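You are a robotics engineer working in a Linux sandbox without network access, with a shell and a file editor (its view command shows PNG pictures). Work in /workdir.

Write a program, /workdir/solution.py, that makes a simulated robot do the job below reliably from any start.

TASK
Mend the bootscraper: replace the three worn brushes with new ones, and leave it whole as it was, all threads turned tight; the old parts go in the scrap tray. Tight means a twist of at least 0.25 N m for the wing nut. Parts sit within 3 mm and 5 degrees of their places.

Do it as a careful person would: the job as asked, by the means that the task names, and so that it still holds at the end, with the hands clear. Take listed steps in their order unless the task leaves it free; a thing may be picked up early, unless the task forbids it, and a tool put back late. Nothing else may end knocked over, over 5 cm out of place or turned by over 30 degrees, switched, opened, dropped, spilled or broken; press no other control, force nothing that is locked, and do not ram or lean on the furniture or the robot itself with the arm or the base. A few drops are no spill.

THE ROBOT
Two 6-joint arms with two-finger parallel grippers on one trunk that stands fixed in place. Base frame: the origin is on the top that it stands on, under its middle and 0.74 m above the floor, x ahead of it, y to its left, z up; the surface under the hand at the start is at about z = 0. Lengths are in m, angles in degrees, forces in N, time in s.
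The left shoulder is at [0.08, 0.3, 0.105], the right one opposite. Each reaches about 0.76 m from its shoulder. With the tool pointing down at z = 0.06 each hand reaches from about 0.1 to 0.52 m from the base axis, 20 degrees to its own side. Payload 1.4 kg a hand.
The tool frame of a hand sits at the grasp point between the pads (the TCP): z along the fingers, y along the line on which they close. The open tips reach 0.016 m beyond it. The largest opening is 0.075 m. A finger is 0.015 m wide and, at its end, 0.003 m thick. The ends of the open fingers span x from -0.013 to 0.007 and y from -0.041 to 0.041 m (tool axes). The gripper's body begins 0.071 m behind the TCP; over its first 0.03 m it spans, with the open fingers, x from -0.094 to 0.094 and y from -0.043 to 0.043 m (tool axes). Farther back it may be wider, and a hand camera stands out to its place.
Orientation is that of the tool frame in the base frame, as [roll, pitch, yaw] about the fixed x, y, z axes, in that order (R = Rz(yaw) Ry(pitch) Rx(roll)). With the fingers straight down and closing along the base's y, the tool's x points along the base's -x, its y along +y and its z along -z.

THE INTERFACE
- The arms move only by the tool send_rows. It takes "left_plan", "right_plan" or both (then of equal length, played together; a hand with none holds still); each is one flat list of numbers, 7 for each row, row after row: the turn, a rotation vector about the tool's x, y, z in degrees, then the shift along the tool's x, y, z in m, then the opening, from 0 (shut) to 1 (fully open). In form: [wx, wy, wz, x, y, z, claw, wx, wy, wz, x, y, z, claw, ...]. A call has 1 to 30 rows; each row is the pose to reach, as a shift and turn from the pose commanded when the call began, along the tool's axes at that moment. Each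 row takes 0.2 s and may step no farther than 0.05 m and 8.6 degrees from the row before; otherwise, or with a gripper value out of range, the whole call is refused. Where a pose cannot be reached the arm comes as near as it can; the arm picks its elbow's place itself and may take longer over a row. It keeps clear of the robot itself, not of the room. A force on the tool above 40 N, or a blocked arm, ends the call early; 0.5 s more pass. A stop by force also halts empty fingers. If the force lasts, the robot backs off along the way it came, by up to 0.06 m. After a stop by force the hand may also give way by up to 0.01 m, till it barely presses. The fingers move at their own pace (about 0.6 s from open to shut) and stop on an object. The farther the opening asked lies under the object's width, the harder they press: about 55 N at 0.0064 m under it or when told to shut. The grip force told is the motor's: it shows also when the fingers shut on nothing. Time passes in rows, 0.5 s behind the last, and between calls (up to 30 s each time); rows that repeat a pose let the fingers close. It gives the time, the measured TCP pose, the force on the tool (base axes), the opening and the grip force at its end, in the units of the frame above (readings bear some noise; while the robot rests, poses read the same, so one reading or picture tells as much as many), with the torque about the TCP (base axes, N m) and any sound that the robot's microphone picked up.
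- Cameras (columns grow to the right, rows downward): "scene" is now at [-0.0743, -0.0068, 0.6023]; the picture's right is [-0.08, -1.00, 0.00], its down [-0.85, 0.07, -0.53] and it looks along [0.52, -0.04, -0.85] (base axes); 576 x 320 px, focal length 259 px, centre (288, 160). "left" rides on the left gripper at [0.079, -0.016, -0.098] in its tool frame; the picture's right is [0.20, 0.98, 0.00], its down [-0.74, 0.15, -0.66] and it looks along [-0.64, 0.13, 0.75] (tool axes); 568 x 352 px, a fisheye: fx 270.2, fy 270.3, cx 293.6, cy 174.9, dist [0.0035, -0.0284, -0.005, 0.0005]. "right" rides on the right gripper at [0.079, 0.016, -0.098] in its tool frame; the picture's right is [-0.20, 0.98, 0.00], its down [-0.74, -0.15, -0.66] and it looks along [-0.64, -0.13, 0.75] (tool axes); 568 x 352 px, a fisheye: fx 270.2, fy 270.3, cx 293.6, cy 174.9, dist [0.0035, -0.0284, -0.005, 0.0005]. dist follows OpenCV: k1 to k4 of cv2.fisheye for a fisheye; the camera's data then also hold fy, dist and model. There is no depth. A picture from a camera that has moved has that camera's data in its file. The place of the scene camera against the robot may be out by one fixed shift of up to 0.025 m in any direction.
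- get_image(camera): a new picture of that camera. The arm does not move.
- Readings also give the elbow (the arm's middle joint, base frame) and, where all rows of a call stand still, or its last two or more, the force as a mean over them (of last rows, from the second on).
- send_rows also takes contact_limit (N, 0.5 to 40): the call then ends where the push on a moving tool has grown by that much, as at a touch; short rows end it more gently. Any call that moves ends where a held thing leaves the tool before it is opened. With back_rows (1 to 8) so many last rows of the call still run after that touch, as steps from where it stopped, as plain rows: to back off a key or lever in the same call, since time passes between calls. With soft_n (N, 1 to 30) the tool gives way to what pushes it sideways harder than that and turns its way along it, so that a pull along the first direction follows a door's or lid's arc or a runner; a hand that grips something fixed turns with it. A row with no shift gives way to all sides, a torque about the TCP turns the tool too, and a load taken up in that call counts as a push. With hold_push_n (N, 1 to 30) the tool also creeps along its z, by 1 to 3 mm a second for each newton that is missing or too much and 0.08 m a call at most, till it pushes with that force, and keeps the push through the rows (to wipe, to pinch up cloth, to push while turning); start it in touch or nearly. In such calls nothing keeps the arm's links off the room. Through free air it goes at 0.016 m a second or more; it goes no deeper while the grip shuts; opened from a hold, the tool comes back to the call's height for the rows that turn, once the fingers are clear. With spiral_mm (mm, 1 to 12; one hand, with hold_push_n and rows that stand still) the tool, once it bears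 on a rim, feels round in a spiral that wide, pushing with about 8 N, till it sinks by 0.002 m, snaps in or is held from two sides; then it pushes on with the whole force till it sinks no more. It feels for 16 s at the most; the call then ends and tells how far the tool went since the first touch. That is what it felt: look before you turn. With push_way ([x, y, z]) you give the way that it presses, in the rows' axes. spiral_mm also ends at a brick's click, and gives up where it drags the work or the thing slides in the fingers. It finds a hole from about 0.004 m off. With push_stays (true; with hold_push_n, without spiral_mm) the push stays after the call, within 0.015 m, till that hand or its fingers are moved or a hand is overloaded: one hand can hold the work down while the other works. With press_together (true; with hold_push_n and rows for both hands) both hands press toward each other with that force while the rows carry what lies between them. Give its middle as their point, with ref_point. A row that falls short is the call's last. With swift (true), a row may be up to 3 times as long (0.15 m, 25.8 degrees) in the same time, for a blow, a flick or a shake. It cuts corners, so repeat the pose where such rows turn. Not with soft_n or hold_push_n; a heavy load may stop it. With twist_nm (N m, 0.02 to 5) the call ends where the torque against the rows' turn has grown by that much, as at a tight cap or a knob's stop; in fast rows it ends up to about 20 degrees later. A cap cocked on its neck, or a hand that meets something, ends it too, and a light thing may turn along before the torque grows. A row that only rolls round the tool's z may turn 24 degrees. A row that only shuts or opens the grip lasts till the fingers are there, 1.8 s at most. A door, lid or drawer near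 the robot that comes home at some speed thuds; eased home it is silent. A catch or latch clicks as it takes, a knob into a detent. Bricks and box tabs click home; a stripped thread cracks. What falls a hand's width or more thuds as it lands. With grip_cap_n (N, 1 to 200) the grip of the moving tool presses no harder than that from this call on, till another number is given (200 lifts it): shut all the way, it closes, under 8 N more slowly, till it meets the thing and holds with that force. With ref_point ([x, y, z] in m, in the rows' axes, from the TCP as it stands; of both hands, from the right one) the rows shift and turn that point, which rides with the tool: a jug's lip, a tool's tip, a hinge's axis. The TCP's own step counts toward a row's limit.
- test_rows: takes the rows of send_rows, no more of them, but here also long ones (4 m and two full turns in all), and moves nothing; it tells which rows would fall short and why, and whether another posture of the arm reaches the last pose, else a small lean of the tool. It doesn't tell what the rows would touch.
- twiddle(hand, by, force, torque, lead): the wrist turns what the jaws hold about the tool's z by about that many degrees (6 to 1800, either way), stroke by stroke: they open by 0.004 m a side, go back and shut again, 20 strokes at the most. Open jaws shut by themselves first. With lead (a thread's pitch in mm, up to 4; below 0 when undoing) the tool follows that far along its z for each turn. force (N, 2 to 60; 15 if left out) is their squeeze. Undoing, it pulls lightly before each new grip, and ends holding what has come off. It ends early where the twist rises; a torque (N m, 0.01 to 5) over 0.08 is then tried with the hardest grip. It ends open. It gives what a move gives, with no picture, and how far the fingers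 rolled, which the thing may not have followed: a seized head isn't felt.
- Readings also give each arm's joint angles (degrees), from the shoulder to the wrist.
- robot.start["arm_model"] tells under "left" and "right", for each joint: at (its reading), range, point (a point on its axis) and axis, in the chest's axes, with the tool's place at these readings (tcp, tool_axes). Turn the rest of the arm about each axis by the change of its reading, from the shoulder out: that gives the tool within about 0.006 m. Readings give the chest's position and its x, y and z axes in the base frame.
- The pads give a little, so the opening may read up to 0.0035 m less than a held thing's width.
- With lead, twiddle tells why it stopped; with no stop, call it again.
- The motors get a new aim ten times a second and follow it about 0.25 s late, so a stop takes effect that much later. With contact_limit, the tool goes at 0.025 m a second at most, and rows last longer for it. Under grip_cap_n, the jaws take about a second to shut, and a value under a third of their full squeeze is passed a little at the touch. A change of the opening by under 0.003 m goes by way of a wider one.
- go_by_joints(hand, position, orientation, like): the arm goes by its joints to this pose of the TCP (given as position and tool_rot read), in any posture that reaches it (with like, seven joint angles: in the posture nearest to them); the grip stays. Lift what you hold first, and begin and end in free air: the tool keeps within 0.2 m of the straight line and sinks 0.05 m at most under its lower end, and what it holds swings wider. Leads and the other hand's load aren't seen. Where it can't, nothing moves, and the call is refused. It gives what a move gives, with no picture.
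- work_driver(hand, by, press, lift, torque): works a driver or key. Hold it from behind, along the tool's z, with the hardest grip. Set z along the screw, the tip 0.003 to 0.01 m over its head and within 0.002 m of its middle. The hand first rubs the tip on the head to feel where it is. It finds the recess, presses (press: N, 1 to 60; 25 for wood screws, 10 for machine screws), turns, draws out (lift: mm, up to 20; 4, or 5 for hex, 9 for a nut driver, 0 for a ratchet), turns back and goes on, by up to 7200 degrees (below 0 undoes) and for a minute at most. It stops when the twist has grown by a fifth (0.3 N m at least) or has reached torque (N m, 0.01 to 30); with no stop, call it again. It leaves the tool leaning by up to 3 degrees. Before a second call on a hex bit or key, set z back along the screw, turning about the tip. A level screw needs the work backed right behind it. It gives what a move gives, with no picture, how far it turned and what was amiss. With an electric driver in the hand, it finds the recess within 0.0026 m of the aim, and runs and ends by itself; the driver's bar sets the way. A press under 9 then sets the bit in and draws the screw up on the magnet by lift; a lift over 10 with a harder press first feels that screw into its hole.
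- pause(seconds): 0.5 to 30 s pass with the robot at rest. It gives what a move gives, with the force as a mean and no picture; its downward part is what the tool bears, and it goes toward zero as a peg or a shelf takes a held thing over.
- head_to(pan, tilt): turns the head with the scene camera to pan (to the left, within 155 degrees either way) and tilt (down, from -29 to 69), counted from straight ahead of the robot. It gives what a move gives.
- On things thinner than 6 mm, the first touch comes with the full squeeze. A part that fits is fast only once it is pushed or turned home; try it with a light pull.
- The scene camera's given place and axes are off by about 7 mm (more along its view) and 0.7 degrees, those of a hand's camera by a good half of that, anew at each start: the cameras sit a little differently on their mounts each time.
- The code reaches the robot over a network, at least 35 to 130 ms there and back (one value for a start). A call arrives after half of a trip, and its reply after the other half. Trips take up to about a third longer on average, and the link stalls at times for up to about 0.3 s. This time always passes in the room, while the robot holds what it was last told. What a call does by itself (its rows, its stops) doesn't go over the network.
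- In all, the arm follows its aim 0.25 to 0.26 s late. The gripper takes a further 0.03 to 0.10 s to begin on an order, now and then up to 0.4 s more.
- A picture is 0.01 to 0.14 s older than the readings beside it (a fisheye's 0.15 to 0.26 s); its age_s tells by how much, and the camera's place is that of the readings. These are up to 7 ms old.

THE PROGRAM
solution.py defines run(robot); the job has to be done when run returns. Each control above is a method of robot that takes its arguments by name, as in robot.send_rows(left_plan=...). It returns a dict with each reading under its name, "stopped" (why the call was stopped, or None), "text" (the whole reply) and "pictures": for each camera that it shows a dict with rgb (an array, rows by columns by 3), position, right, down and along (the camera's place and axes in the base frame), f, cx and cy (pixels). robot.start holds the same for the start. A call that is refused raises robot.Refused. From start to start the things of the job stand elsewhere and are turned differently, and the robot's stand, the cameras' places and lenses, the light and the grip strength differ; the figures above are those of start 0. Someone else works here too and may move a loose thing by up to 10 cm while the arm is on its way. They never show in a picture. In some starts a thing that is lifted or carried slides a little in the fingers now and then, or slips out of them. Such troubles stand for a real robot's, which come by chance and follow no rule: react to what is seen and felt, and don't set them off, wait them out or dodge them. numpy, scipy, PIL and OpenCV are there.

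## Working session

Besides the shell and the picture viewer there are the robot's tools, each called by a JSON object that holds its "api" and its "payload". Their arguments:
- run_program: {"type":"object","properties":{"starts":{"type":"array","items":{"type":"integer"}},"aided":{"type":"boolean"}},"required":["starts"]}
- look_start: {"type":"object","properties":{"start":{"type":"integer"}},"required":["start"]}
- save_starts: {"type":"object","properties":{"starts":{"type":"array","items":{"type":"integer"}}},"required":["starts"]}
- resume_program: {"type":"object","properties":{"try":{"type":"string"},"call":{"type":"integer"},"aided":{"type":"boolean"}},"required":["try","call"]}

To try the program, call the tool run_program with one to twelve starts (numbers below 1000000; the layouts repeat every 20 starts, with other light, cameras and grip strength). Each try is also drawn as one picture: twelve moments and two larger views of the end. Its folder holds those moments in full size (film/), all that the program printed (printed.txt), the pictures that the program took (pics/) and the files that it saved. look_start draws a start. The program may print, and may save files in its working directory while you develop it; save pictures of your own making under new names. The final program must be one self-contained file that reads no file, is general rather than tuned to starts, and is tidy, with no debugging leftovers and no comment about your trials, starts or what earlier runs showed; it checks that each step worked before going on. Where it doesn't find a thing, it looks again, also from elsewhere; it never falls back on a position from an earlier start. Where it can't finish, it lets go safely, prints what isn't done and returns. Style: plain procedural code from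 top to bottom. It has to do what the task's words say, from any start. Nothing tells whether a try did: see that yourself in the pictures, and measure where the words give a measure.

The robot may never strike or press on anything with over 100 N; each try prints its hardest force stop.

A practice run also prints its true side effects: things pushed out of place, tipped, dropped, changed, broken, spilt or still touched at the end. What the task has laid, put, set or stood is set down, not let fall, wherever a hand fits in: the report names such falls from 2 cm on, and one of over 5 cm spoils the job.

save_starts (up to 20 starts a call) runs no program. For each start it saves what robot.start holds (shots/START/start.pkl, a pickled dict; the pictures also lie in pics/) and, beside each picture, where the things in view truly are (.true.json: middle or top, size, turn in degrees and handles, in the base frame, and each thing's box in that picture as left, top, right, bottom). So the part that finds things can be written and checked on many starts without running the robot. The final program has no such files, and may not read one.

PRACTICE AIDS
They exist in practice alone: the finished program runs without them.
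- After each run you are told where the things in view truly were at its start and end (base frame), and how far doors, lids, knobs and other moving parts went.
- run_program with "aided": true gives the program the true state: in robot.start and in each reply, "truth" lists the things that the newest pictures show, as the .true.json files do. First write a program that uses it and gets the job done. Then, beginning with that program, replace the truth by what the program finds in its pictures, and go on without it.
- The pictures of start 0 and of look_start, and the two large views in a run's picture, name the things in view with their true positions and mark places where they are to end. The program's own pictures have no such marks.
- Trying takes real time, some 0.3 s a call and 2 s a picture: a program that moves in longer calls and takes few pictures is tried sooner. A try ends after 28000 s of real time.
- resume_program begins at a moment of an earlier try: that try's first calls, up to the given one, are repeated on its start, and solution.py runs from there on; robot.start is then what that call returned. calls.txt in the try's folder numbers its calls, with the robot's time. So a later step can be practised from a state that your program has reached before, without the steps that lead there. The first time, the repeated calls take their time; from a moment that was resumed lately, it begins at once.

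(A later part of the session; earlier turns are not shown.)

{"api": "run_program", "payload": {"starts": [193,184,203,187,202,200,213,192,188,196,185,199], "aided": true}}

```text
start 193: the program ran to its end; ended at 1201 s after 768 calls; force stops 0; side effects: none; picture: runs/028_start193/film.png
truly, at the start (base frame, m): green sole brush middle [0.146, 0.113, 0.019], turned -61.0 degrees; green sole brush middle [0.42, 0.172, 0.019], turned 80.0 degrees; green sole brush middle [0.644, 0.198, 0.019], turned -62.0 degrees; black side brush middle [0.385, -0.022, 0.054], turned 90.0 degrees; black side brush middle [0.385, -0.193, 0.054], turned -90.0 degrees; wing nut middle [0.385, -0.006, 0.097], turned -90.0 degrees; wing nut middle [0.385, -0.209, 0.097], turned -90.0 degrees; worn brush middle [0.323, -0.108, 0.027], turned -90.0 degrees; worn brush middle [0.385, -0.108, 0.027], turned -90.0 degrees; worn brush middle [0.447, -0.108, 0.027], turned -90.0 degrees; scrap top [0.395, -0.408, 0.004], turned -90.0 degrees; scrap tray middle [0.395, -0.408, 0.018], turned -90.0 degrees; bootscraper base middle [0.385, -0.108, 0.05], turned -90.0 degrees; leaflet middle [0.64, -0.129, 0.133], turned -91.0 degrees
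truly, at the end (base frame, m): green sole brush middle [0.447, -0.107, 0.027], turned -90.0 degrees; green sole brush middle [0.385, -0.107, 0.027], turned 90.0 degrees; green sole brush middle [0.323, -0.107, 0.027], turned -90.0 degrees; black side brush middle [0.385, -0.021, 0.054], turned 90.0 degrees; black side brush middle [0.385, -0.193, 0.054], turned -90.0 degrees; wing nut middle [0.385, -0.006, 0.097], turned -154.0 degrees; wing nut middle [0.385, -0.21, 0.097], turned -180.0 degrees; worn brush middle [0.393, -0.465, 0.023], turned -180.0 degrees; worn brush middle [0.392, -0.403, 0.023], turned -180.0 degrees; worn brush middle [0.393, -0.342, 0.023], turned -180.0 degrees; scrap top [0.395, -0.406, 0.004], turned -90.0 degrees; scrap tray middle [0.395, -0.406, 0.018], turned -90.0 degrees; bootscraper base middle [0.385, -0.108, 0.05], turned -90.0 degrees
Trying again: the worn brush 1 slipped out of the fingers
Trying again: the fingers missed the hub of the left wing nut
Done: the new brushes are in, both wing nuts are tight, and the worn brushes are in the tray.

start 184: the program ran to its end; ended at 1097 s after 757 calls; force stops 0; side effects: none; picture: runs/028_start184/film.png
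truly, at the start (base frame, m): green sole brush middle [0.244, 0.413, 0.019], turned 123.0 degrees; green sole brush middle [0.405, 0.352, 0.019], turned -87.0 degrees; green sole brush middle [0.552, 0.445, 0.019], turned 90.0 degrees; black side brush middle [0.385, 0.178, 0.054], turned 90.0 degrees; black side brush middle [0.385, 0.007, 0.054], turned -90.0 degrees; wing nut middle [0.385, 0.194, 0.097], turned -90.0 degrees; wing nut middle [0.385, -0.009, 0.097], turned -90.0 degrees; worn brush middle [0.323, 0.092, 0.027], turned -90.0 degrees; worn brush middle [0.385, 0.092, 0.027], turned -90.0 degrees; worn brush middle [0.447, 0.092, 0.027], turned -90.0 degrees; scrap top [0.395, -0.208, 0.004], turned -90.0 degrees; scrap tray middle [0.395, -0.208, 0.018], turned -90.0 degrees; bootscraper base middle [0.385, 0.092, 0.05], turned -90.0 degrees; leaflet middle [0.628, 0.105, 0.133], turned -92.0 degrees; drinks bottle middle [0.38, -0.698, 0.077], turned -90.0 degrees
truly, at the end (base frame, m): green sole brush middle [0.447, 0.092, 0.027], turned 90.0 degrees; green sole brush middle [0.385, 0.092, 0.027], turned -90.0 degrees; green sole brush middle [0.323, 0.092, 0.027], turned 90.0 degrees; black side brush middle [0.384, 0.178, 0.054], turned 90.0 degrees; black side brush middle [0.384, 0.006, 0.054], turned -90.0 degrees; wing nut middle [0.385, 0.194, 0.097], turned -31.0 degrees; wing nut middle [0.385, -0.01, 0.097], turned -154.0 degrees; worn brush middle [0.392, -0.265, 0.023], turned 180.0 degrees; worn brush middle [0.393, -0.205, 0.023], turned 180.0 degrees; worn brush middle [0.394, -0.144, 0.023], turned -180.0 degrees; scrap top [0.395, -0.207, 0.004], turned -90.0 degrees; scrap tray middle [0.395, -0.207, 0.018], turned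 -90.0 degrees; table tennis ball middle [0.115, -0.688, 0.028], turned 90.0 degrees; drinks bottle middle [0.38, -0.698, 0.077], turned -90.0 degrees; bootscraper base middle [0.385, 0.092, 0.05], turned -90.0 degrees; kit caddy middle [0.28, -0.742, 0.023], turned -90.0 degrees
Trying again: the right wing nut did not go down into its place
Done: the new brushes are in, both wing nuts are tight, and the worn brushes are in the tray.

start 203: the program ran to its end; ended at 1065 s after 692 calls; force stops 0; side effects: none; picture: runs/028_start203/film.png
truly, at the start (base frame, m): green sole brush middle [0.134, 0.447, 0.019], turned 106.0 degrees; green sole brush middle [0.359, 0.46, 0.019], turned -93.0 degrees; green sole brush middle [0.516, 0.563, 0.019], turned 129.0 degrees; black side brush middle [0.385, 0.278, 0.054], turned 90.0 degrees; black side brush middle [0.385, 0.107, 0.054], turned -90.0 degrees; wing nut middle [0.385, 0.294, 0.097], turned -90.0 degrees; wing nut middle [0.385, 0.091, 0.097], turned -90.0 degrees; worn brush middle [0.323, 0.192, 0.027], turned -90.0 degrees; worn brush middle [0.385, 0.192, 0.027], turned -90.0 degrees; worn brush middle [0.447, 0.192, 0.027], turned -90.0 degrees; scrap top [0.395, -0.108, 0.004], turned -90.0 degrees; bootscraper base middle [0.385, 0.192, 0.05], turned -90.0 degrees; scrap tray middle [0.395, -0.108, 0.018], turned -90.0 degrees; leaflet middle [0.639, 0.189, 0.133], turned -92.0 degrees; drinks bottle middle [0.38, -0.598, 0.077], turned -90.0 degrees; kit caddy middle [0.28, -0.642, 0.023], turned -90.0 degrees
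truly, at the end (base frame, m): green sole brush middle [0.447, 0.193, 0.027], turned -90.0 degrees; green sole brush middle [0.385, 0.193, 0.027], turned 90.0 degrees; green sole brush middle [0.322, 0.193, 0.027], turned -90.0 degrees; black side brush middle [0.385, 0.278, 0.054], turned 89.0 degrees; black side brush middle [0.385, 0.107, 0.054], turned -91.0 degrees; wing nut middle [0.385, 0.295, 0.097], turned -16.0 degrees; wing nut middle [0.385, 0.091, 0.097], turned -51.0 degrees; worn brush middle [0.398, -0.169, 0.023], turned -180.0 degrees; worn brush middle [0.394, -0.105, 0.023], turned 0.0 degrees; worn brush middle [0.397, -0.048, 0.023], turned 180.0 degrees; scrap top [0.395, -0.108, 0.004], turned -90.0 degrees; scrap tray middle [0.395, -0.108, 0.018], turned -90.0 degrees; table tennis ball middle [0.115, -0.588, 0.028], turned 90.0 degrees; bootscraper base middle [0.385, 0.193, 0.05], turned -90.0 degrees; drinks bottle middle [0.38, -0.598, 0.077], turned -90.0 degrees; kit caddy middle [0.28, -0.642, 0.023], turned -90.0 degrees
Trying again: the fingers did not get down beside the new brush 3
Done: the new brushes are in, both wing nuts are tight, and the worn brushes are in the tray.

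start 187: the program ran to its end; ended at 1079 s after 709 calls; force stops 0; side effects: none; picture: runs/028_start187/film.png
truly, at the start (base frame, m): green sole brush middle [0.239, 0.203, 0.019], turned 104.0 degrees; green sole brush middle [0.358, 0.253, 0.019], turned -91.0 degrees; green sole brush middle [0.466, 0.332, 0.019], turned 92.0 degrees; black side brush middle [0.335, 0.028, 0.054], turned 90.0 degrees; black side brush middle [0.335, -0.143, 0.054], turned -90.0 degrees; wing nut middle [0.335, 0.044, 0.097], turned -90.0 degrees; wing nut middle [0.335, -0.159, 0.097], turned -90.0 degrees; worn brush middle [0.273, -0.058, 0.027], turned -90.0 degrees; worn brush middle [0.335, -0.058, 0.027], turned -90.0 degrees; worn brush middle [0.397, -0.058, 0.027], turned -90.0 degrees; scrap top [0.345, -0.358, 0.004], turned -90.0 degrees; scrap tray middle [0.345, -0.358, 0.018], turned -90.0 degrees; bootscraper base middle [0.335, -0.058, 0.05], turned -90.0 degrees; leaflet middle [0.59, -0.045, 0.133], turned -92.0 degrees
truly, at the end (base frame, m): green sole brush middle [0.397, -0.057, 0.027], turned 90.0 degrees; green sole brush middle [0.335, -0.058, 0.027], turned -90.0 degrees; green sole brush middle [0.273, -0.058, 0.027], turned 90.0 degrees; black side brush middle [0.335, 0.028, 0.054], turned 90.0 degrees; black side brush middle [0.336, -0.143, 0.054], turned -90.0 degrees; wing nut middle [0.335, 0.045, 0.097], turned -57.0 degrees; wing nut middle [0.335, -0.159, 0.097], turned -174.0 degrees; worn brush middle [0.345, -0.415, 0.023], turned 180.0 degrees; worn brush middle [0.347, -0.354, 0.023], turned 180.0 degrees; worn brush middle [0.348, -0.294, 0.023], turned 180.0 degrees; scrap top [0.345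, -0.357, 0.004], turned -90.0 degrees; scrap tray middle [0.345, -0.357, 0.018], turned -90.0 degrees; bootscraper base middle [0.335, -0.057, 0.05], turned -90.0 degrees; drinks bottle middle [0.33, -0.848, 0.077], turned -90.0 degrees; table tennis ball middle [0.065, -0.838, 0.028], turned 90.0 degrees
Trying again: the left side brush slipped out of the fingers
Done: the new brushes are in, both wing nuts are tight, and the worn brushes are in the tray.

start 202: the program ran to its end; ended at 1030 s after 681 calls; force stops 0; side effects: none; picture: runs/028_start202/film.png
truly, at the start (base frame, m): green sole brush middle [0.251, 0.257, 0.019], turned -167.0 degrees; green sole brush middle [0.418, 0.327, 0.019], turned -93.0 degrees; green sole brush middle [0.485, 0.283, 0.019], turned -89.0 degrees; black side brush middle [0.385, 0.078, 0.054], turned 90.0 degrees; black side brush middle [0.385, -0.093, 0.054], turned -90.0 degrees; wing nut middle [0.385, 0.094, 0.097], turned -90.0 degrees; wing nut middle [0.385, -0.109, 0.097], turned -90.0 degrees; worn brush middle [0.323, -0.008, 0.027], turned -90.0 degrees; worn brush middle [0.385, -0.008, 0.027], turned -90.0 degrees; worn brush middle [0.447, -0.008, 0.027], turned -90.0 degrees; scrap top [0.395, -0.308, 0.004], turned -90.0 degrees; scrap tray middle [0.395, -0.308, 0.018], turned -90.0 degrees; bootscraper base middle [0.385, -0.008, 0.05], turned -90.0 degrees; leaflet middle [0.631, -0.003, 0.133], turned -93.0 degrees
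truly, at the end (base frame, m): green sole brush middle [0.448, -0.008, 0.027], turned 90.0 degrees; green sole brush middle [0.385, -0.008, 0.027], turned 90.0 degrees; green sole brush middle [0.323, -0.008, 0.027], turned -90.0 degrees; black side brush middle [0.385, 0.078, 0.054], turned 90.0 degrees; black side brush middle [0.385, -0.094, 0.054], turned -90.0 degrees; wing nut middle [0.385, 0.094, 0.097], turned -49.0 degrees; wing nut middle [0.385, -0.11, 0.097], turned -166.0 degrees; worn brush middle [0.394, -0.365, 0.023], turned 180.0 degrees; worn brush middle [0.393, -0.305, 0.023], turned 180.0 degrees; worn brush middle [0.396, -0.243, 0.023], turned 180.0 degrees; scrap top [0.395, -0.307, 0.004], turned -90.0 degrees; scrap tray middle [0.395, -0.307, 0.018], turned -90.0 degrees; table tennis ball middle [0.115, -0.788, 0.028], turned 90.0 degrees; drinks bottle middle [0.38, -0.798, 0.077], turned -90.0 degrees; kit caddy middle [0.28, -0.842, 0.023], turned -90.0 degrees; table tennis ball middle [0.115, -0.858, 0.028], turned 90.0 degrees
Done: the new brushes are in, both wing nuts are tight, and the worn brushes are in the tray.

start 200: the program ran to its end; ended at 1141 s after 732 calls; force stops 0; side effects: none; picture: runs/028_start200/film.png
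truly, at the start (base frame, m): green sole brush middle [0.144, 0.125, 0.019], turned -178.0 degrees; green sole brush middle [0.315, 0.211, 0.019], turned -88.0 degrees; green sole brush middle [0.505, 0.229, 0.019], turned 151.0 degrees; black side brush middle [0.385, -0.022, 0.054], turned 90.0 degrees; black side brush middle [0.385, -0.193, 0.054], turned -90.0 degrees; wing nut middle [0.385, -0.006, 0.097], turned -90.0 degrees; wing nut middle [0.385, -0.209, 0.097], turned -90.0 degrees; worn brush middle [0.323, -0.108, 0.027], turned -90.0 degrees; worn brush middle [0.385, -0.108, 0.027], turned -90.0 degrees; worn brush middle [0.447, -0.108, 0.027], turned -90.0 degrees; scrap top [0.395, -0.408, 0.004], turned -90.0 degrees; scrap tray middle [0.395, -0.408, 0.018], turned -90.0 degrees; bootscraper base middle [0.385, -0.108, 0.05], turned -90.0 degrees; leaflet middle [0.639, -0.107, 0.133], turned -90.0 degrees
truly, at the end (base frame, m): green sole brush middle [0.447, -0.107, 0.027], turned 90.0 degrees; green sole brush middle [0.385, -0.107, 0.027], turned -90.0 degrees; green sole brush middle [0.323, -0.107, 0.027], turned 90.0 degrees; black side brush middle [0.384, -0.021, 0.054], turned 90.0 degrees; black side brush middle [0.384, -0.194, 0.054], turned -90.0 degrees; wing nut middle [0.385, -0.006, 0.097], turned -159.0 degrees; wing nut middle [0.385, -0.21, 0.097], turned 177.0 degrees; worn brush middle [0.397, -0.469, 0.023], turned -180.0 degrees; worn brush middle [0.395, -0.407, 0.023], turned 180.0 degrees; worn brush middle [0.396, -0.34, 0.023], turned -179.0 degrees; scrap top [0.395, -0.409, 0.004], turned -90.0 degrees; scrap tray middle [0.395, -0.409, 0.018], turned -90.0 degrees; bootscraper base middle [0.385, -0.108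, 0.05], turned -90.0 degrees
Trying again: the new brush 1 has shifted in the fingers
Done: the new brushes are in, both wing nuts are tight, and the worn brushes are in the tray.

start 213: the program ran to its end; ended at 1089 s after 712 calls; force stops 0; side effects: none; picture: runs/028_start213/film.png
truly, at the start (base frame, m): green sole brush middle [0.146, 0.113, 0.019], turned -61.0 degrees; green sole brush middle [0.42, 0.172, 0.019], turned 80.0 degrees; green sole brush middle [0.644, 0.198, 0.019], turned -62.0 degrees; black side brush middle [0.385, -0.022, 0.054], turned 90.0 degrees; black side brush middle [0.385, -0.193, 0.054], turned -90.0 degrees; wing nut middle [0.385, -0.006, 0.097], turned -90.0 degrees; wing nut middle [0.385, -0.209, 0.097], turned -90.0 degrees; worn brush middle [0.323, -0.108, 0.027], turned -90.0 degrees; worn brush middle [0.385, -0.108, 0.027], turned -90.0 degrees; worn brush middle [0.447, -0.108, 0.027], turned -90.0 degrees; scrap top [0.395, -0.408, 0.004], turned -90.0 degrees; scrap tray middle [0.395, -0.408, 0.018], turned -90.0 degrees; bootscraper base middle [0.385, -0.108, 0.05], turned -90.0 degrees; leaflet middle [0.64, -0.129, 0.133], turned -91.0 degrees
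truly, at the end (base frame, m): green sole brush middle [0.447, -0.107, 0.027], turned -90.0 degrees; green sole brush middle [0.385, -0.107, 0.027], turned 90.0 degrees; green sole brush middle [0.322, -0.108, 0.027], turned -90.0 degrees; black side brush middle [0.386, -0.022, 0.054], turned 90.0 degrees; black side brush middle [0.385, -0.193, 0.054], turned -90.0 degrees; wing nut middle [0.385, -0.006, 0.097], turned -157.0 degrees; wing nut middle [0.385, -0.21, 0.097], turned 178.0 degrees; worn brush middle [0.396, -0.467, 0.023], turned -180.0 degrees; worn brush middle [0.394, -0.404, 0.023], turned 180.0 degrees; worn brush middle [0.395, -0.343, 0.023], turned -180.0 degrees; scrap top [0.395, -0.407, 0.004], turned -90.0 degrees; scrap tray middle [0.395, -0.407, 0.018], turned -90.0 degrees; bootscraper base middle [0.385, -0.108, 0.05], turned -90.0 degrees
Trying again: the right side brush was not at its place
Done: the new brushes are in, both wing nuts are tight, and the worn brushes are in the tray.

start 192: the program ran to its end; ended at 1068 s after 718 calls; force stops 0; side effects: none; picture: runs/028_start192/film.png
truly, at the start (base frame, m): green sole brush middle [0.276, 0.435, 0.019], turned 142.0 degrees; green sole brush middle [0.405, 0.388, 0.019], turned -91.0 degrees; green sole brush middle [0.529, 0.359, 0.019], turned 59.0 degrees; black side brush middle [0.385, 0.178, 0.054], turned 90.0 degrees; black side brush middle [0.385, 0.007, 0.054], turned -90.0 degrees; wing nut middle [0.385, 0.194, 0.097], turned -90.0 degrees; wing nut middle [0.385, -0.009, 0.097], turned -90.0 degrees; worn brush middle [0.323, 0.092, 0.027], turned -90.0 degrees; worn brush middle [0.385, 0.092, 0.027], turned -90.0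 degrees; worn brush middle [0.447, 0.092, 0.027], turned -90.0 degrees; scrap top [0.395, -0.208, 0.004], turned -90.0 degrees; scrap tray middle [0.395, -0.208, 0.018], turned -90.0 degrees; bootscraper base middle [0.385, 0.092, 0.05], turned -90.0 degrees; leaflet middle [0.641, 0.016, 0.133], turned -88.0 degrees; drinks bottle middle [0.38, -0.698, 0.077], turned -90.0 degrees
truly, at the end (base frame, m): green sole brush middle [0.447, 0.092, 0.027], turned 90.0 degrees; green sole brush middle [0.385, 0.093, 0.027], turned 90.0 degrees; green sole brush middle [0.323, 0.093, 0.027], turned -90.0 degrees; black side brush middle [0.385, 0.178, 0.054], turned 90.0 degrees; black side brush middle [0.385, 0.007, 0.054], turned -90.0 degrees; wing nut middle [0.385, 0.195, 0.097], turned -37.0 degrees; wing nut middle [0.385, -0.009, 0.097], turned -150.0 degrees; worn brush middle [0.405, -0.267, 0.023], turned -179.0 degrees; worn brush middle [0.392, -0.205, 0.023], turned -180.0 degrees; worn brush middle [0.398, -0.144, 0.023], turned -179.0 degrees; scrap top [0.395, -0.207, 0.004], turned -90.0 degrees; scrap tray middle [0.395, -0.207, 0.018], turned -90.0 degrees; table tennis ball middle [0.115, -0.688, 0.028], turned 90.0 degrees; drinks bottle middle [0.38, -0.698, 0.077], turned -90.0 degrees; bootscraper base middle [0.385, 0.093, 0.05], turned -90.0 degrees; kit caddy middle [0.28, -0.742, 0.023], turned -90.0 degrees
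Trying again: the right side brush slipped out of the fingers
Trying again: the worn brush 3 was not at its place
Trying again: the worn brush 3 was not at its place
Done: the new brushes are in, both wing nuts are tight, and the worn brushes are in the tray.

start 188: the program ran to its end; ended at 1030 s after 668 calls; force stops 0; side effects: none; picture: runs/028_start188/film.png
truly, at the start (base frame, m): green sole brush middle [0.164, 0.496, 0.019], turned 64.0 degrees; green sole brush middle [0.327, 0.456, 0.019], turned -101.0 degrees; green sole brush middle [0.452, 0.489, 0.019], turned -85.0 degrees; black side brush middle [0.385, 0.278, 0.054], turned 90.0 degrees; black side brush middle [0.385, 0.107, 0.054], turned -90.0 degrees; wing nut middle [0.385, 0.294, 0.097], turned -90.0 degrees; wing nut middle [0.385, 0.091, 0.097], turned -90.0 degrees; worn brush middle [0.323, 0.192, 0.027], turned -90.0 degrees; worn brush middle [0.385, 0.192, 0.027], turned -90.0 degrees; worn brush middle [0.447, 0.192, 0.027], turned -90.0 degrees; scrap top [0.395, -0.108, 0.004], turned -90.0 degrees; bootscraper base middle [0.385, 0.192, 0.05], turned -90.0 degrees; scrap tray middle [0.395, -0.108, 0.018], turned -90.0 degrees; leaflet middle [0.627, 0.269, 0.133], turned -91.0 degrees; drinks bottle middle [0.38, -0.598, 0.077], turned -90.0 degrees; kit caddy middle [0.28, -0.642, 0.023], turned -90.0 degrees
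truly, at the end (base frame, m): green sole brush middle [0.447, 0.192, 0.027], turned -90.0 degrees; green sole brush middle [0.385, 0.193, 0.027], turned 90.0 degrees; green sole brush middle [0.323, 0.192, 0.027], turned 90.0 degrees; black side brush middle [0.384, 0.279, 0.054], turned 90.0 degrees; black side brush middle [0.385, 0.107, 0.054], turned -89.0 degrees; wing nut middle [0.385, 0.295, 0.097], turned -15.0 degrees; wing nut middle [0.385, 0.091, 0.097], turned -48.0 degrees; worn brush middle [0.393, -0.169, 0.023], turned -179.0 degrees; worn brush middle [0.395, -0.107, 0.023], turned 1.0 degrees; worn brush middle [0.391, -0.049, 0.023], turned 1.0 degrees; scrap top [0.395, -0.108, 0.004], turned -90.0 degrees; scrap tray middle [0.395, -0.108, 0.018], turned -90.0 degrees; table tennis ball middle [0.115, -0.588, 0.028], turned 90.0 degrees; bootscraper base middle [0.385, 0.193, 0.05], turned -90.0 degrees; drinks bottle middle [0.38, -0.598, 0.077], turned -90.0 degrees; kit caddy middle [0.28, -0.642, 0.023], turned -90.0 degrees
Done: the new brushes are in, both wing nuts are tight, and the worn brushes are in the tray.

start 196: the program ran to its end; ended at 1048 s after 656 calls; force stops 0; side effects: none; picture: runs/028_start196/film.png
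truly, at the start (base frame, m): green sole brush middle [0.148, 0.157, 0.019], turned -179.0 degrees; green sole brush middle [0.3, 0.303, 0.019], turned -87.0 degrees; green sole brush middle [0.53, 0.236, 0.019], turned 52.0 degrees; black side brush middle [0.385, -0.022, 0.054], turned 90.0 degrees; black side brush middle [0.385, -0.193, 0.054], turned -90.0 degrees; wing nut middle [0.385, -0.006, 0.097], turned -90.0 degrees; wing nut middle [0.385, -0.209, 0.097], turned -90.0 degrees; worn brush middle [0.323, -0.108, 0.027], turned -90.0 degrees; worn brush middle [0.385, -0.108, 0.027], turned -90.0 degrees; worn brush middle [0.447, -0.108, 0.027], turned -90.0 degrees; scrap top [0.395, -0.408, 0.004], turned -90.0 degrees; scrap tray middle [0.395, -0.408, 0.018], turned -90.0 degrees; bootscraper base middle [0.385, -0.108, 0.05], turned -90.0 degrees; leaflet middle [0.634, -0.127, 0.133], turned -89.0 degrees
truly, at the end (base frame, m): green sole brush middle [0.446, -0.107, 0.027], turned 90.0 degrees; green sole brush middle [0.385, -0.108, 0.027], turned -90.0 degrees; green sole brush middle [0.323, -0.108, 0.027], turned -90.0 degrees; black side brush middle [0.385, -0.021, 0.054], turned 90.0 degrees; black side brush middle [0.385, -0.193, 0.054], turned -90.0 degrees; wing nut middle [0.385, -0.006, 0.097], turned -150.0 degrees; wing nut middle [0.385, -0.21, 0.097], turned 178.0 degrees; worn brush middle [0.396, -0.467, 0.023], turned -180.0 degrees; worn brush middle [0.396, -0.405, 0.023], turned -180.0 degrees; worn brush middle [0.397, -0.343, 0.023], turned 180.0 degrees; scrap top [0.395, -0.407, 0.004], turned -90.0 degrees; scrap tray middle [0.395, -0.407, 0.018], turned -90.0 degrees; bootscraper base middle [0.385, -0.108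, 0.05], turned -90.0 degrees
Done: the new brushes are in, both wing nuts are tight, and the worn brushes are in the tray.

start 185: the program ran to its end; ended at 1040 s after 681 calls; force stops 0; side effects: none; picture: runs/028_start185/film.png
truly, at the start (base frame, m): green sole brush middle [0.157, 0.119, 0.019], turned -67.0 degrees; green sole brush middle [0.284, 0.233, 0.019], turned -85.0 degrees; green sole brush middle [0.467, 0.264, 0.019], turned -173.0 degrees; black side brush middle [0.335, 0.028, 0.054], turned 90.0 degrees; black side brush middle [0.335, -0.143, 0.054], turned -90.0 degrees; wing nut middle [0.335, 0.044, 0.097], turned -90.0 degrees; wing nut middle [0.335, -0.159, 0.097], turned -90.0 degrees; worn brush middle [0.273, -0.058, 0.027], turned -90.0 degrees; worn brush middle [0.335, -0.058, 0.027], turned -90.0 degrees; worn brush middle [0.397, -0.058, 0.027], turned -90.0 degrees; scrap top [0.345, -0.358, 0.004], turned -90.0 degrees; scrap tray middle [0.345, -0.358, 0.018], turned -90.0 degrees; bootscraper base middle [0.335, -0.058, 0.05], turned -90.0 degrees; leaflet middle [0.584, -0.049, 0.133], turned -93.0 degrees
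truly, at the end (base frame, m): green sole brush middle [0.397, -0.057, 0.027], turned -90.0 degrees; green sole brush middle [0.336, -0.058, 0.027], turned -90.0 degrees; green sole brush middle [0.273, -0.058, 0.027], turned 90.0 degrees; black side brush middle [0.336, 0.029, 0.054], turned 90.0 degrees; black side brush middle [0.336, -0.144, 0.054], turned -90.0 degrees; wing nut middle [0.335, 0.044, 0.097], turned -58.0 degrees; wing nut middle [0.335, -0.16, 0.097], turned -170.0 degrees; worn brush middle [0.344, -0.416, 0.023], turned 180.0 degrees; worn brush middle [0.344, -0.354, 0.023], turned 180.0 degrees; worn brush middle [0.346, -0.294, 0.023], turned 180.0 degrees; scrap top [0.345, -0.357, 0.004], turned -90.0 degrees; scrap tray middle [0.345, -0.357, 0.018], turned -90.0 degrees; bootscraper base middle [0.335, -0.058, 0.05], turned -90.0 degrees; drinks bottle middle [0.33, -0.848, 0.077], turned -90.0 degrees; table tennis ball middle [0.065, -0.838, 0.028], turned 90.0 degrees
Trying again: the worn brush 3 has shifted in the fingers
Done: the new brushes are in, both wing nuts are tight, and the worn brushes are in the tray.

start 199: the program ran to its end; ended at 436 s after 268 calls; force stops 0; side effects: none; picture: runs/028_start199/film.png
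truly, at the start (base frame, m): green sole brush middle [0.183, 0.159, 0.019], turned 107.0 degrees; green sole brush middle [0.355, 0.212, 0.019], turned -68.0 degrees; green sole brush middle [0.532, 0.23, 0.019], turned -171.0 degrees; black side brush middle [0.335, -0.022, 0.054], turned 90.0 degrees; black side brush middle [0.335, -0.193, 0.054], turned -90.0 degrees; wing nut middle [0.335, -0.006, 0.097], turned -90.0 degrees; wing nut middle [0.335, -0.209, 0.097], turned -90.0 degrees; worn brush middle [0.273, -0.108, 0.027], turned -90.0 degrees; worn brush middle [0.335, -0.108, 0.027], turned -90.0 degrees; worn brush middle [0.397, -0.108, 0.027], turned -90.0 degrees; scrap top [0.345, -0.408, 0.004], turned -90.0 degrees; scrap tray middle [0.345, -0.408, 0.018], turned -90.0 degrees; bootscraper base middle [0.335, -0.108, 0.05], turned -90.0 degrees; leaflet middle [0.573, -0.125, 0.133], turned -88.0 degrees
truly, at the end (base frame, m): green sole brush middle [0.183, 0.159, 0.019], turned 107.0 degrees; green sole brush middle [0.355, 0.212, 0.019], turned -68.0 degrees; green sole brush middle [0.532, 0.23, 0.019], turned -171.0 degrees; black side brush middle [0.335, -0.022, 0.054], turned 90.0 degrees; black side brush middle [0.335, -0.193, 0.054], turned -90.0 degrees; wing nut middle [0.335, -0.006, 0.097], turned -90.0 degrees; wing nut middle [0.145, -0.029, 0.011], turned -93.0 degrees; worn brush middle [0.273, -0.108, 0.027], turned -90.0 degrees; worn brush middle [0.335, -0.108, 0.027], turned -90.0 degrees; worn brush middle [0.397, -0.108, 0.027], turned -90.0 degrees; scrap top [0.345, -0.408, 0.004], turned -90.0 degrees; scrap tray middle [0.345, -0.408, 0.018], turned -90.0 degrees; bootscraper base middle [0.335, -0.108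, 0.05], turned -90.0 degrees
Trying again: no hand can take hold of the right side brush
Trying again: no hand can take hold of the right side brush
Trying again: no hand can take hold of the right side brush
Trying again: no hand can take hold of the right side brush
Trying again: no hand can take hold of the right side brush
Trying again: no hand can take hold of the right side brush
Trying again: no hand can take hold of the right side brush
Trying again: no hand can take hold of the right side brush
Trying again: no hand can take hold of the right side brush
Trying again: no hand can take hold of the right side brush
Trying again: no hand can take hold of the right side brush
Trying again: no hand can take hold of the right side brush
Trying again: no hand can take hold of the right side brush
Trying again: no hand can take hold of the right side brush
Trying again: no hand can take hold of the right side brush
```

```bash
cd /workdir/dev; cp fin.py /tmp/fin_prev.py; cp old/v13/fin_run026.py ../solution.py; cat ev.sh; wc -l ../runs/028_start199/log.txt; grep -n -v "^ *go\|^  stroke" ../runs/028_start199/log.txt | cut -c1-170 | tail -120
```

```text
#!/bin/bash
# ev.sh run from-pattern to-pattern
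awk -v a="$2" -v b="$3" '$0~a{f=1} f&&b!=""&&$0~b{exit} f' /workdir/runs/$1/log.txt | grep -E "${4:-STEP|GRIP|PARK|STAND|INSPECT|FOUND|TROUBLE|sunk|short|LATER|NOT DONE}" | sed 's/base \[.*//; s/lag \[[^]]*\]//; s/  */ /g; s/ the / /g' | cut -c1-${5:-130} | awk '/^ (sunk|short)/{printf "%s",$0; s=1; next} {if(s) print ""; s=0; print}'
536 ../runs/028_start199/log.txt
417: travel cost 0.51 top 169 lack 0 rows 8
418:t341 c209 r [ 297.6 -206.1  167.5] yaw 21.2 z [4.4 1.8] lag [ 0.4 -0.7  1.1 -0.8  0.4  0.7] F [-1.7 -1.6 -1.6] Mz -0.02 gap 75.1 0.2   
419:PHOTO 38 right
420:  see base
421:   fit 0.90 surprise 0.1 [-0.1  0.4  0.1] [ 0. -0.  0.]
422:  TEST [ 321. -228.  169.] every row is in reach
423: travel cost 0.51 top 169 lack 0 rows 8
424:t345 c213 r [ 318.9 -227.9  168.1] yaw 71.4 z [1.5 4.6] lag [ 0.6 -1.1  1.4 -0.8  0.5  0.6] F [-1.6 -0.1 -1.2] Mz -0.08 gap 75.1 0.0   
425:PHOTO 39 right
426:  see base
427:   fit 0.91 surprise 0.4 [ 0.5 -0.4 -0.1] [-0. -0. -0.]
428:  INSPECT right side brush [ 333. -193.   54.] 3 rating 0.23 [ 335. -192.   50.] yaw -180 tilt 2
429:  FOUND right side brush rating 0.23 host base askew False tilt 2
430:      TRUE right side brush [ 335. -193.   54.] -90.0 0 est-true [-2.1  0.   0. ] -89.6 base [0.335, -0.108] -90.0 est-true [-2.8  0.5]
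431: travel cost 1.07 top 150 lack 0 rows 17
432:t353 c216 r [ 200.5 -440.4  150.5] yaw -44.8 z [-0.3 -0.1] lag [ 0.4 -0.1  0.1 -0.5 -0.2 -0.4] F [-0.5  0.3 -1.3] Mz 0.04 gap 75.1 0.0   
433:TROUBLE no hand can take hold of the right side brush
434:  TEST [ 301. -175.  169.] every row is in reach
435: travel cost 0.63 top 169 lack 0 rows 10
436:t356 c218 r [ 301.7 -175.8  165. ] yaw -28.5 z [ 4.1 -2.4] lag [-0.6 -0.4  1.4 -1.3 -0.5 -0.7] F [-2.  -2.5 -2.1] Mz 0.08 gap 75.1 0.0   
437:PHOTO 40 right
438:  see base
439:   fit 0.45 surprise 0.2 [-0.2  0.7  0.1] [ 0.  -0.   0.1]
440:   fit 0.45 surprise 0.1 [-0.3  0.7  0.3] [0.  0.  0.1]
441:  TEST [ 299. -206.  169.] every row is in reach
442: travel cost 0.51 top 169 lack 0 rows 8
443:t360 c222 r [ 299.9 -205.2  167.3] yaw 21.3 z [4.2 1.6] lag [ 0.5 -0.   0.5 -0.6  0.5  0.7] F [-4.3 -2.2 -3.8] Mz -0.06 gap 75.1 0.0   
444:PHOTO 41 right
445:  see base
446:   fit 0.92 surprise 0.2 [ 0.4 -0.   0.2] [ 0.  -0.  -0.1]
447:  TEST [ 321. -228.  169.] every row is in reach
448: travel cost 0.51 top 169 lack 0 rows 8
449:t364 c226 r [ 322.  -227.2  168.7] yaw 71.3 z [1.4 4.6] lag [ 0.4 -0.3  0.4 -0.5  0.4  0.5] F [-2.  -0.5 -2.1] Mz -0.02 gap 75.1 0.2   
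450:PHOTO 42 right
451:  see base
452:   fit 0.83 surprise 0.2 [-0.2 -0.  -0.1] [-0.  0.  0.]
453:   fit 0.84 surprise 0.1 [-0.2  0.  -0.3] [-0.1 -0.   0.1]
454:  INSPECT right side brush [ 333. -193.   54.] 3 rating 0.23 [ 334. -192.   49.] yaw -179 tilt 1
455:  FOUND right side brush rating 0.23 host base askew False tilt 1
456:      TRUE right side brush [ 335. -193.   54.] -90.0 0 est-true [-2.  -0.1  0. ] -89.6 base [0.335, -0.108] -90.0 est-true [-2.6  0.4]
457: travel cost 1.07 top 150 lack 0 rows 17
458:t374 c229 r [ 200.5 -438.6  149.1] yaw -44.4 z [-0.3  0.1] lag [ 0.7 -0.3  0.6 -0.7 -0.3 -0.5] F [ 0.1  1.1 -0.9] Mz 0.03 gap 75.1 0.1   
459:TROUBLE no hand can take hold of the right side brush
460:  TEST [ 301. -176.  169.] every row is in reach
461: travel cost 0.63 top 169 lack 0 rows 10
462:t377 c231 r [ 299.9 -175.   168. ] yaw -28.6 z [ 4.2 -2.4] lag [-0.2 -0.8  1.  -0.8 -0.4 -0.3] F [-2.4 -0.7 -1.9] Mz 0.01 gap 75.1 0.0   
463:PHOTO 43 right
464:  see base
465:   fit 0.45 surprise 0.2 [-0.5  0.8  0.1] [0.  0.  0.1]
466:   fit 0.45 surprise 0.1 [-0.6  0.8  0.1] [0.  0.  0.1]
467:  TEST [ 299. -206.  169.] every row is in reach
468: travel cost 0.51 top 169 lack 0 rows 8
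469:t381 c235 r [ 298.4 -206.1  169.8] yaw 21.3 z [4.4 1.9] lag [ 0.3 -0.6  0.4 -0.3  0.3  0.5] F [-3.4 -0.5 -1.2] Mz -0.06 gap 75.1 0.0   
470:PHOTO 44 right
471:  see base
472:   fit 0.94 surprise 0.2 [-0.4  0.1  0.2] [ 0.  -0.   0.1]
473:  TEST [ 321. -228.  169.] every row is in reach
474: travel cost 0.51 top 169 lack 0 rows 8
475:t385 c239 r [ 323.1 -227.   168.7] yaw 71.5 z [1.4 4.9] lag [ 0.3 -0.2  0.2 -0.5  0.1  0.2] F [-3.2 -0.1 -0.6] Mz -0.02 gap 75.1 0.1   
476:PHOTO 45 right
477:  see base
478:   fit 0.83 surprise 0.3 [0.4 0.  0. ] [-0. -0. -0.]
479:   fit 0.83 surprise 0.0 [0.5 0.  0. ] [-0.  -0.  -0.1]
480:  INSPECT right side brush [ 333. -193.   54.] 3 rating 0.23 [ 333. -192.   50.] yaw -178 tilt 2
481:  FOUND right side brush rating 0.23 host base askew False tilt 2
482:      TRUE right side brush [ 335. -193.   54.] -90.0 0 est-true [-2.1 -0.1  0. ] -89.5 base [0.335, -0.108] -90.0 est-true [-2.8  0.4]
483: travel cost 1.07 top 150 lack 0 rows 17
484:t394 c242 r [ 199.  -438.8  150.2] yaw -45.1 z [-0.5  0.1] lag [ 0.3 -0.3  0.4 -0.3 -0.2 -0.1] F [-2.1  0.3 -1.5] Mz 0.01 gap 75.1 0.0   
485:TROUBLE no hand can take hold of the right side brush
486:  TEST [ 301. -176.  169.] every row is in reach
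487: travel cost 0.63 top 169 lack 0 rows 10
488:t397 c244 r [ 299.9 -178.9  169.3] yaw -28.7 z [ 4.2 -2.4] lag [-1.  -1.   0.9 -0.4 -0.4 -0.9] F [-2.7 -0.8 -1.5] Mz 0.02 gap 75.1 0.0   
489:PHOTO 46 right
490:  see base
491:   fit 0.44 surprise 0.1 [-0.5  0.6  0. ] [0.  0.  0.1]
492:   fit 0.43 surprise 0.1 [-0.6  0.6 -0. ] [0.  0.  0.1]
493:  TEST [ 299. -206.  169.] every row is in reach
494: travel cost 0.51 top 169 lack 0 rows 8
495:t401 c248 r [ 297.1 -206.6  169.8] yaw 21.2 z [4.4 1.8] lag [ 0.4 -0.7  0.6 -0.2  0.4  0.6] F [-1.7 -1.4 -2.6] Mz -0.02 gap 75.1 0.1   
496:PHOTO 47 right
497:  see base
498:   fit 0.91 surprise 0.2 [-0.6  0.6 -0.1] [0. 0. 0.]
499:  TEST [ 321. -228.  169.] every row is in reach
500: travel cost 0.51 top 169 lack 0 rows 8
501:t405 c252 r [ 321.2 -228.4  169. ] yaw 71.1 z [1.5 4.6] lag [ 0.3 -0.5  0.6 -0.5  0.4  0.6] F [-2.1  0.  -1.4] Mz 0.0 gap 75.1 0.1   
502:PHOTO 48 right
503:  see base
504:   fit 0.88 surprise 1.3 [ 0.8 -0.7 -0.1] [-0.1 -0.1 -0.1]
505:  INSPECT right side brush [ 333. -193.   54.] 3 rating 0.23 [ 333. -191.   50.] yaw -179 tilt 1
506:  FOUND right side brush rating 0.23 host base askew False tilt 1
507:      TRUE right side brush [ 335. -193.   54.] -90.0 0 est-true [-2.2  0.1  0. ] -89.6 base [0.335, -0.108] -90.0 est-true [-2.9  0.6]
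508: travel cost 1.07 top 150 lack 0 rows 17
509:t415 c255 r [ 200.7 -438.6  149.5] yaw -44.5 z [-0.5  0.1] lag [ 0.8 -0.1  0.4 -0.4 -0.2 -0.3] F [ 0.1  0.7 -1.8] Mz -0.01 gap 75.1 0.1   
510:TROUBLE no hand can take hold of the right side brush
511:  TEST [ 301. -175.  169.] every row is in reach
512: travel cost 0.63 top 169 lack 0 rows 10
513:t418 c257 r [ 300.5 -176.1  166. ] yaw -28.5 z [ 4.2 -2.3] lag [-0.6 -0.7  1.5 -1.2 -0.4 -0.6] F [-2.  -0.4 -0.8] Mz 0.06 gap 75.1 0.1   
514:PHOTO 49 right
515:  see base
516:   fit 0.44 surprise 0.1 [-0.   0.5  0. ] [ 0.  -0.   0.2]
517:   fit 0.44 surprise 0.0 [-0.1  0.5  0.1] [ 0.  -0.   0.2]
518:  TEST [ 299. -206.  169.] every row is in reach
519: travel cost 0.51 top 169 lack 0 rows 8
520:t422 c261 r [ 298.7 -207.1  167.8] yaw 21.4 z [4.5 1.5] lag [ 0.3 -0.5  0.8 -0.7  0.7  0.4] F [-0.9 -0.8 -0.9] Mz -0.05 gap 75.1 0.0   
521:PHOTO 50 right
522:  see base
523:   fit 0.93 surprise 0.2 [-0.1  0.5  0.2] [ 0. -0.  0.]
524:  TEST [ 321. -228.  169.] every row is in reach
525: travel cost 0.51 top 169 lack 0 rows 8
526:t426 c265 r [ 322.3 -227.3  169.1] yaw 71.3 z [1.1 4.7] lag [ 0.3  0.  -0.  -0.1  0.2  0.4] F [-2.2 -0.6 -2.2] Mz -0.02 gap 75.1 0.1   
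527:PHOTO 51 right
528:  see base
529:   fit 0.84 surprise 0.7 [ 0.  -0.8 -0.2] [-0.1  0.  -0.1]
530:   fit 0.84 surprise 0.1 [ 0.  -0.8 -0.2] [-0.1  0.  -0.1]
531:  INSPECT right side brush [ 333. -193.   54.] 3 rating 0.22 [ 335. -191.   50.] yaw -179 tilt 2
532:  FOUND right side brush rating 0.22 host base askew False tilt 2
533:      TRUE right side brush [ 335. -193.   54.] -90.0 0 est-true [-2.3  0.1  0. ] -89.5 base [0.335, -0.108] -90.0 est-true [-3.   0.6]
534: travel cost 1.07 top 150 lack 0 rows 17
535:t436 c268 r [ 199.8 -439.2  150.3] yaw -44.8 z [-0.4 -0.1] lag [ 0.5 -0.3  0.3 -0.4 -0.1 -0.2] F [-1.3  1.4 -0.9] Mz 0.05 gap 75.1 0.1   
536:TROUBLE no hand can take hold of the right side brush
```

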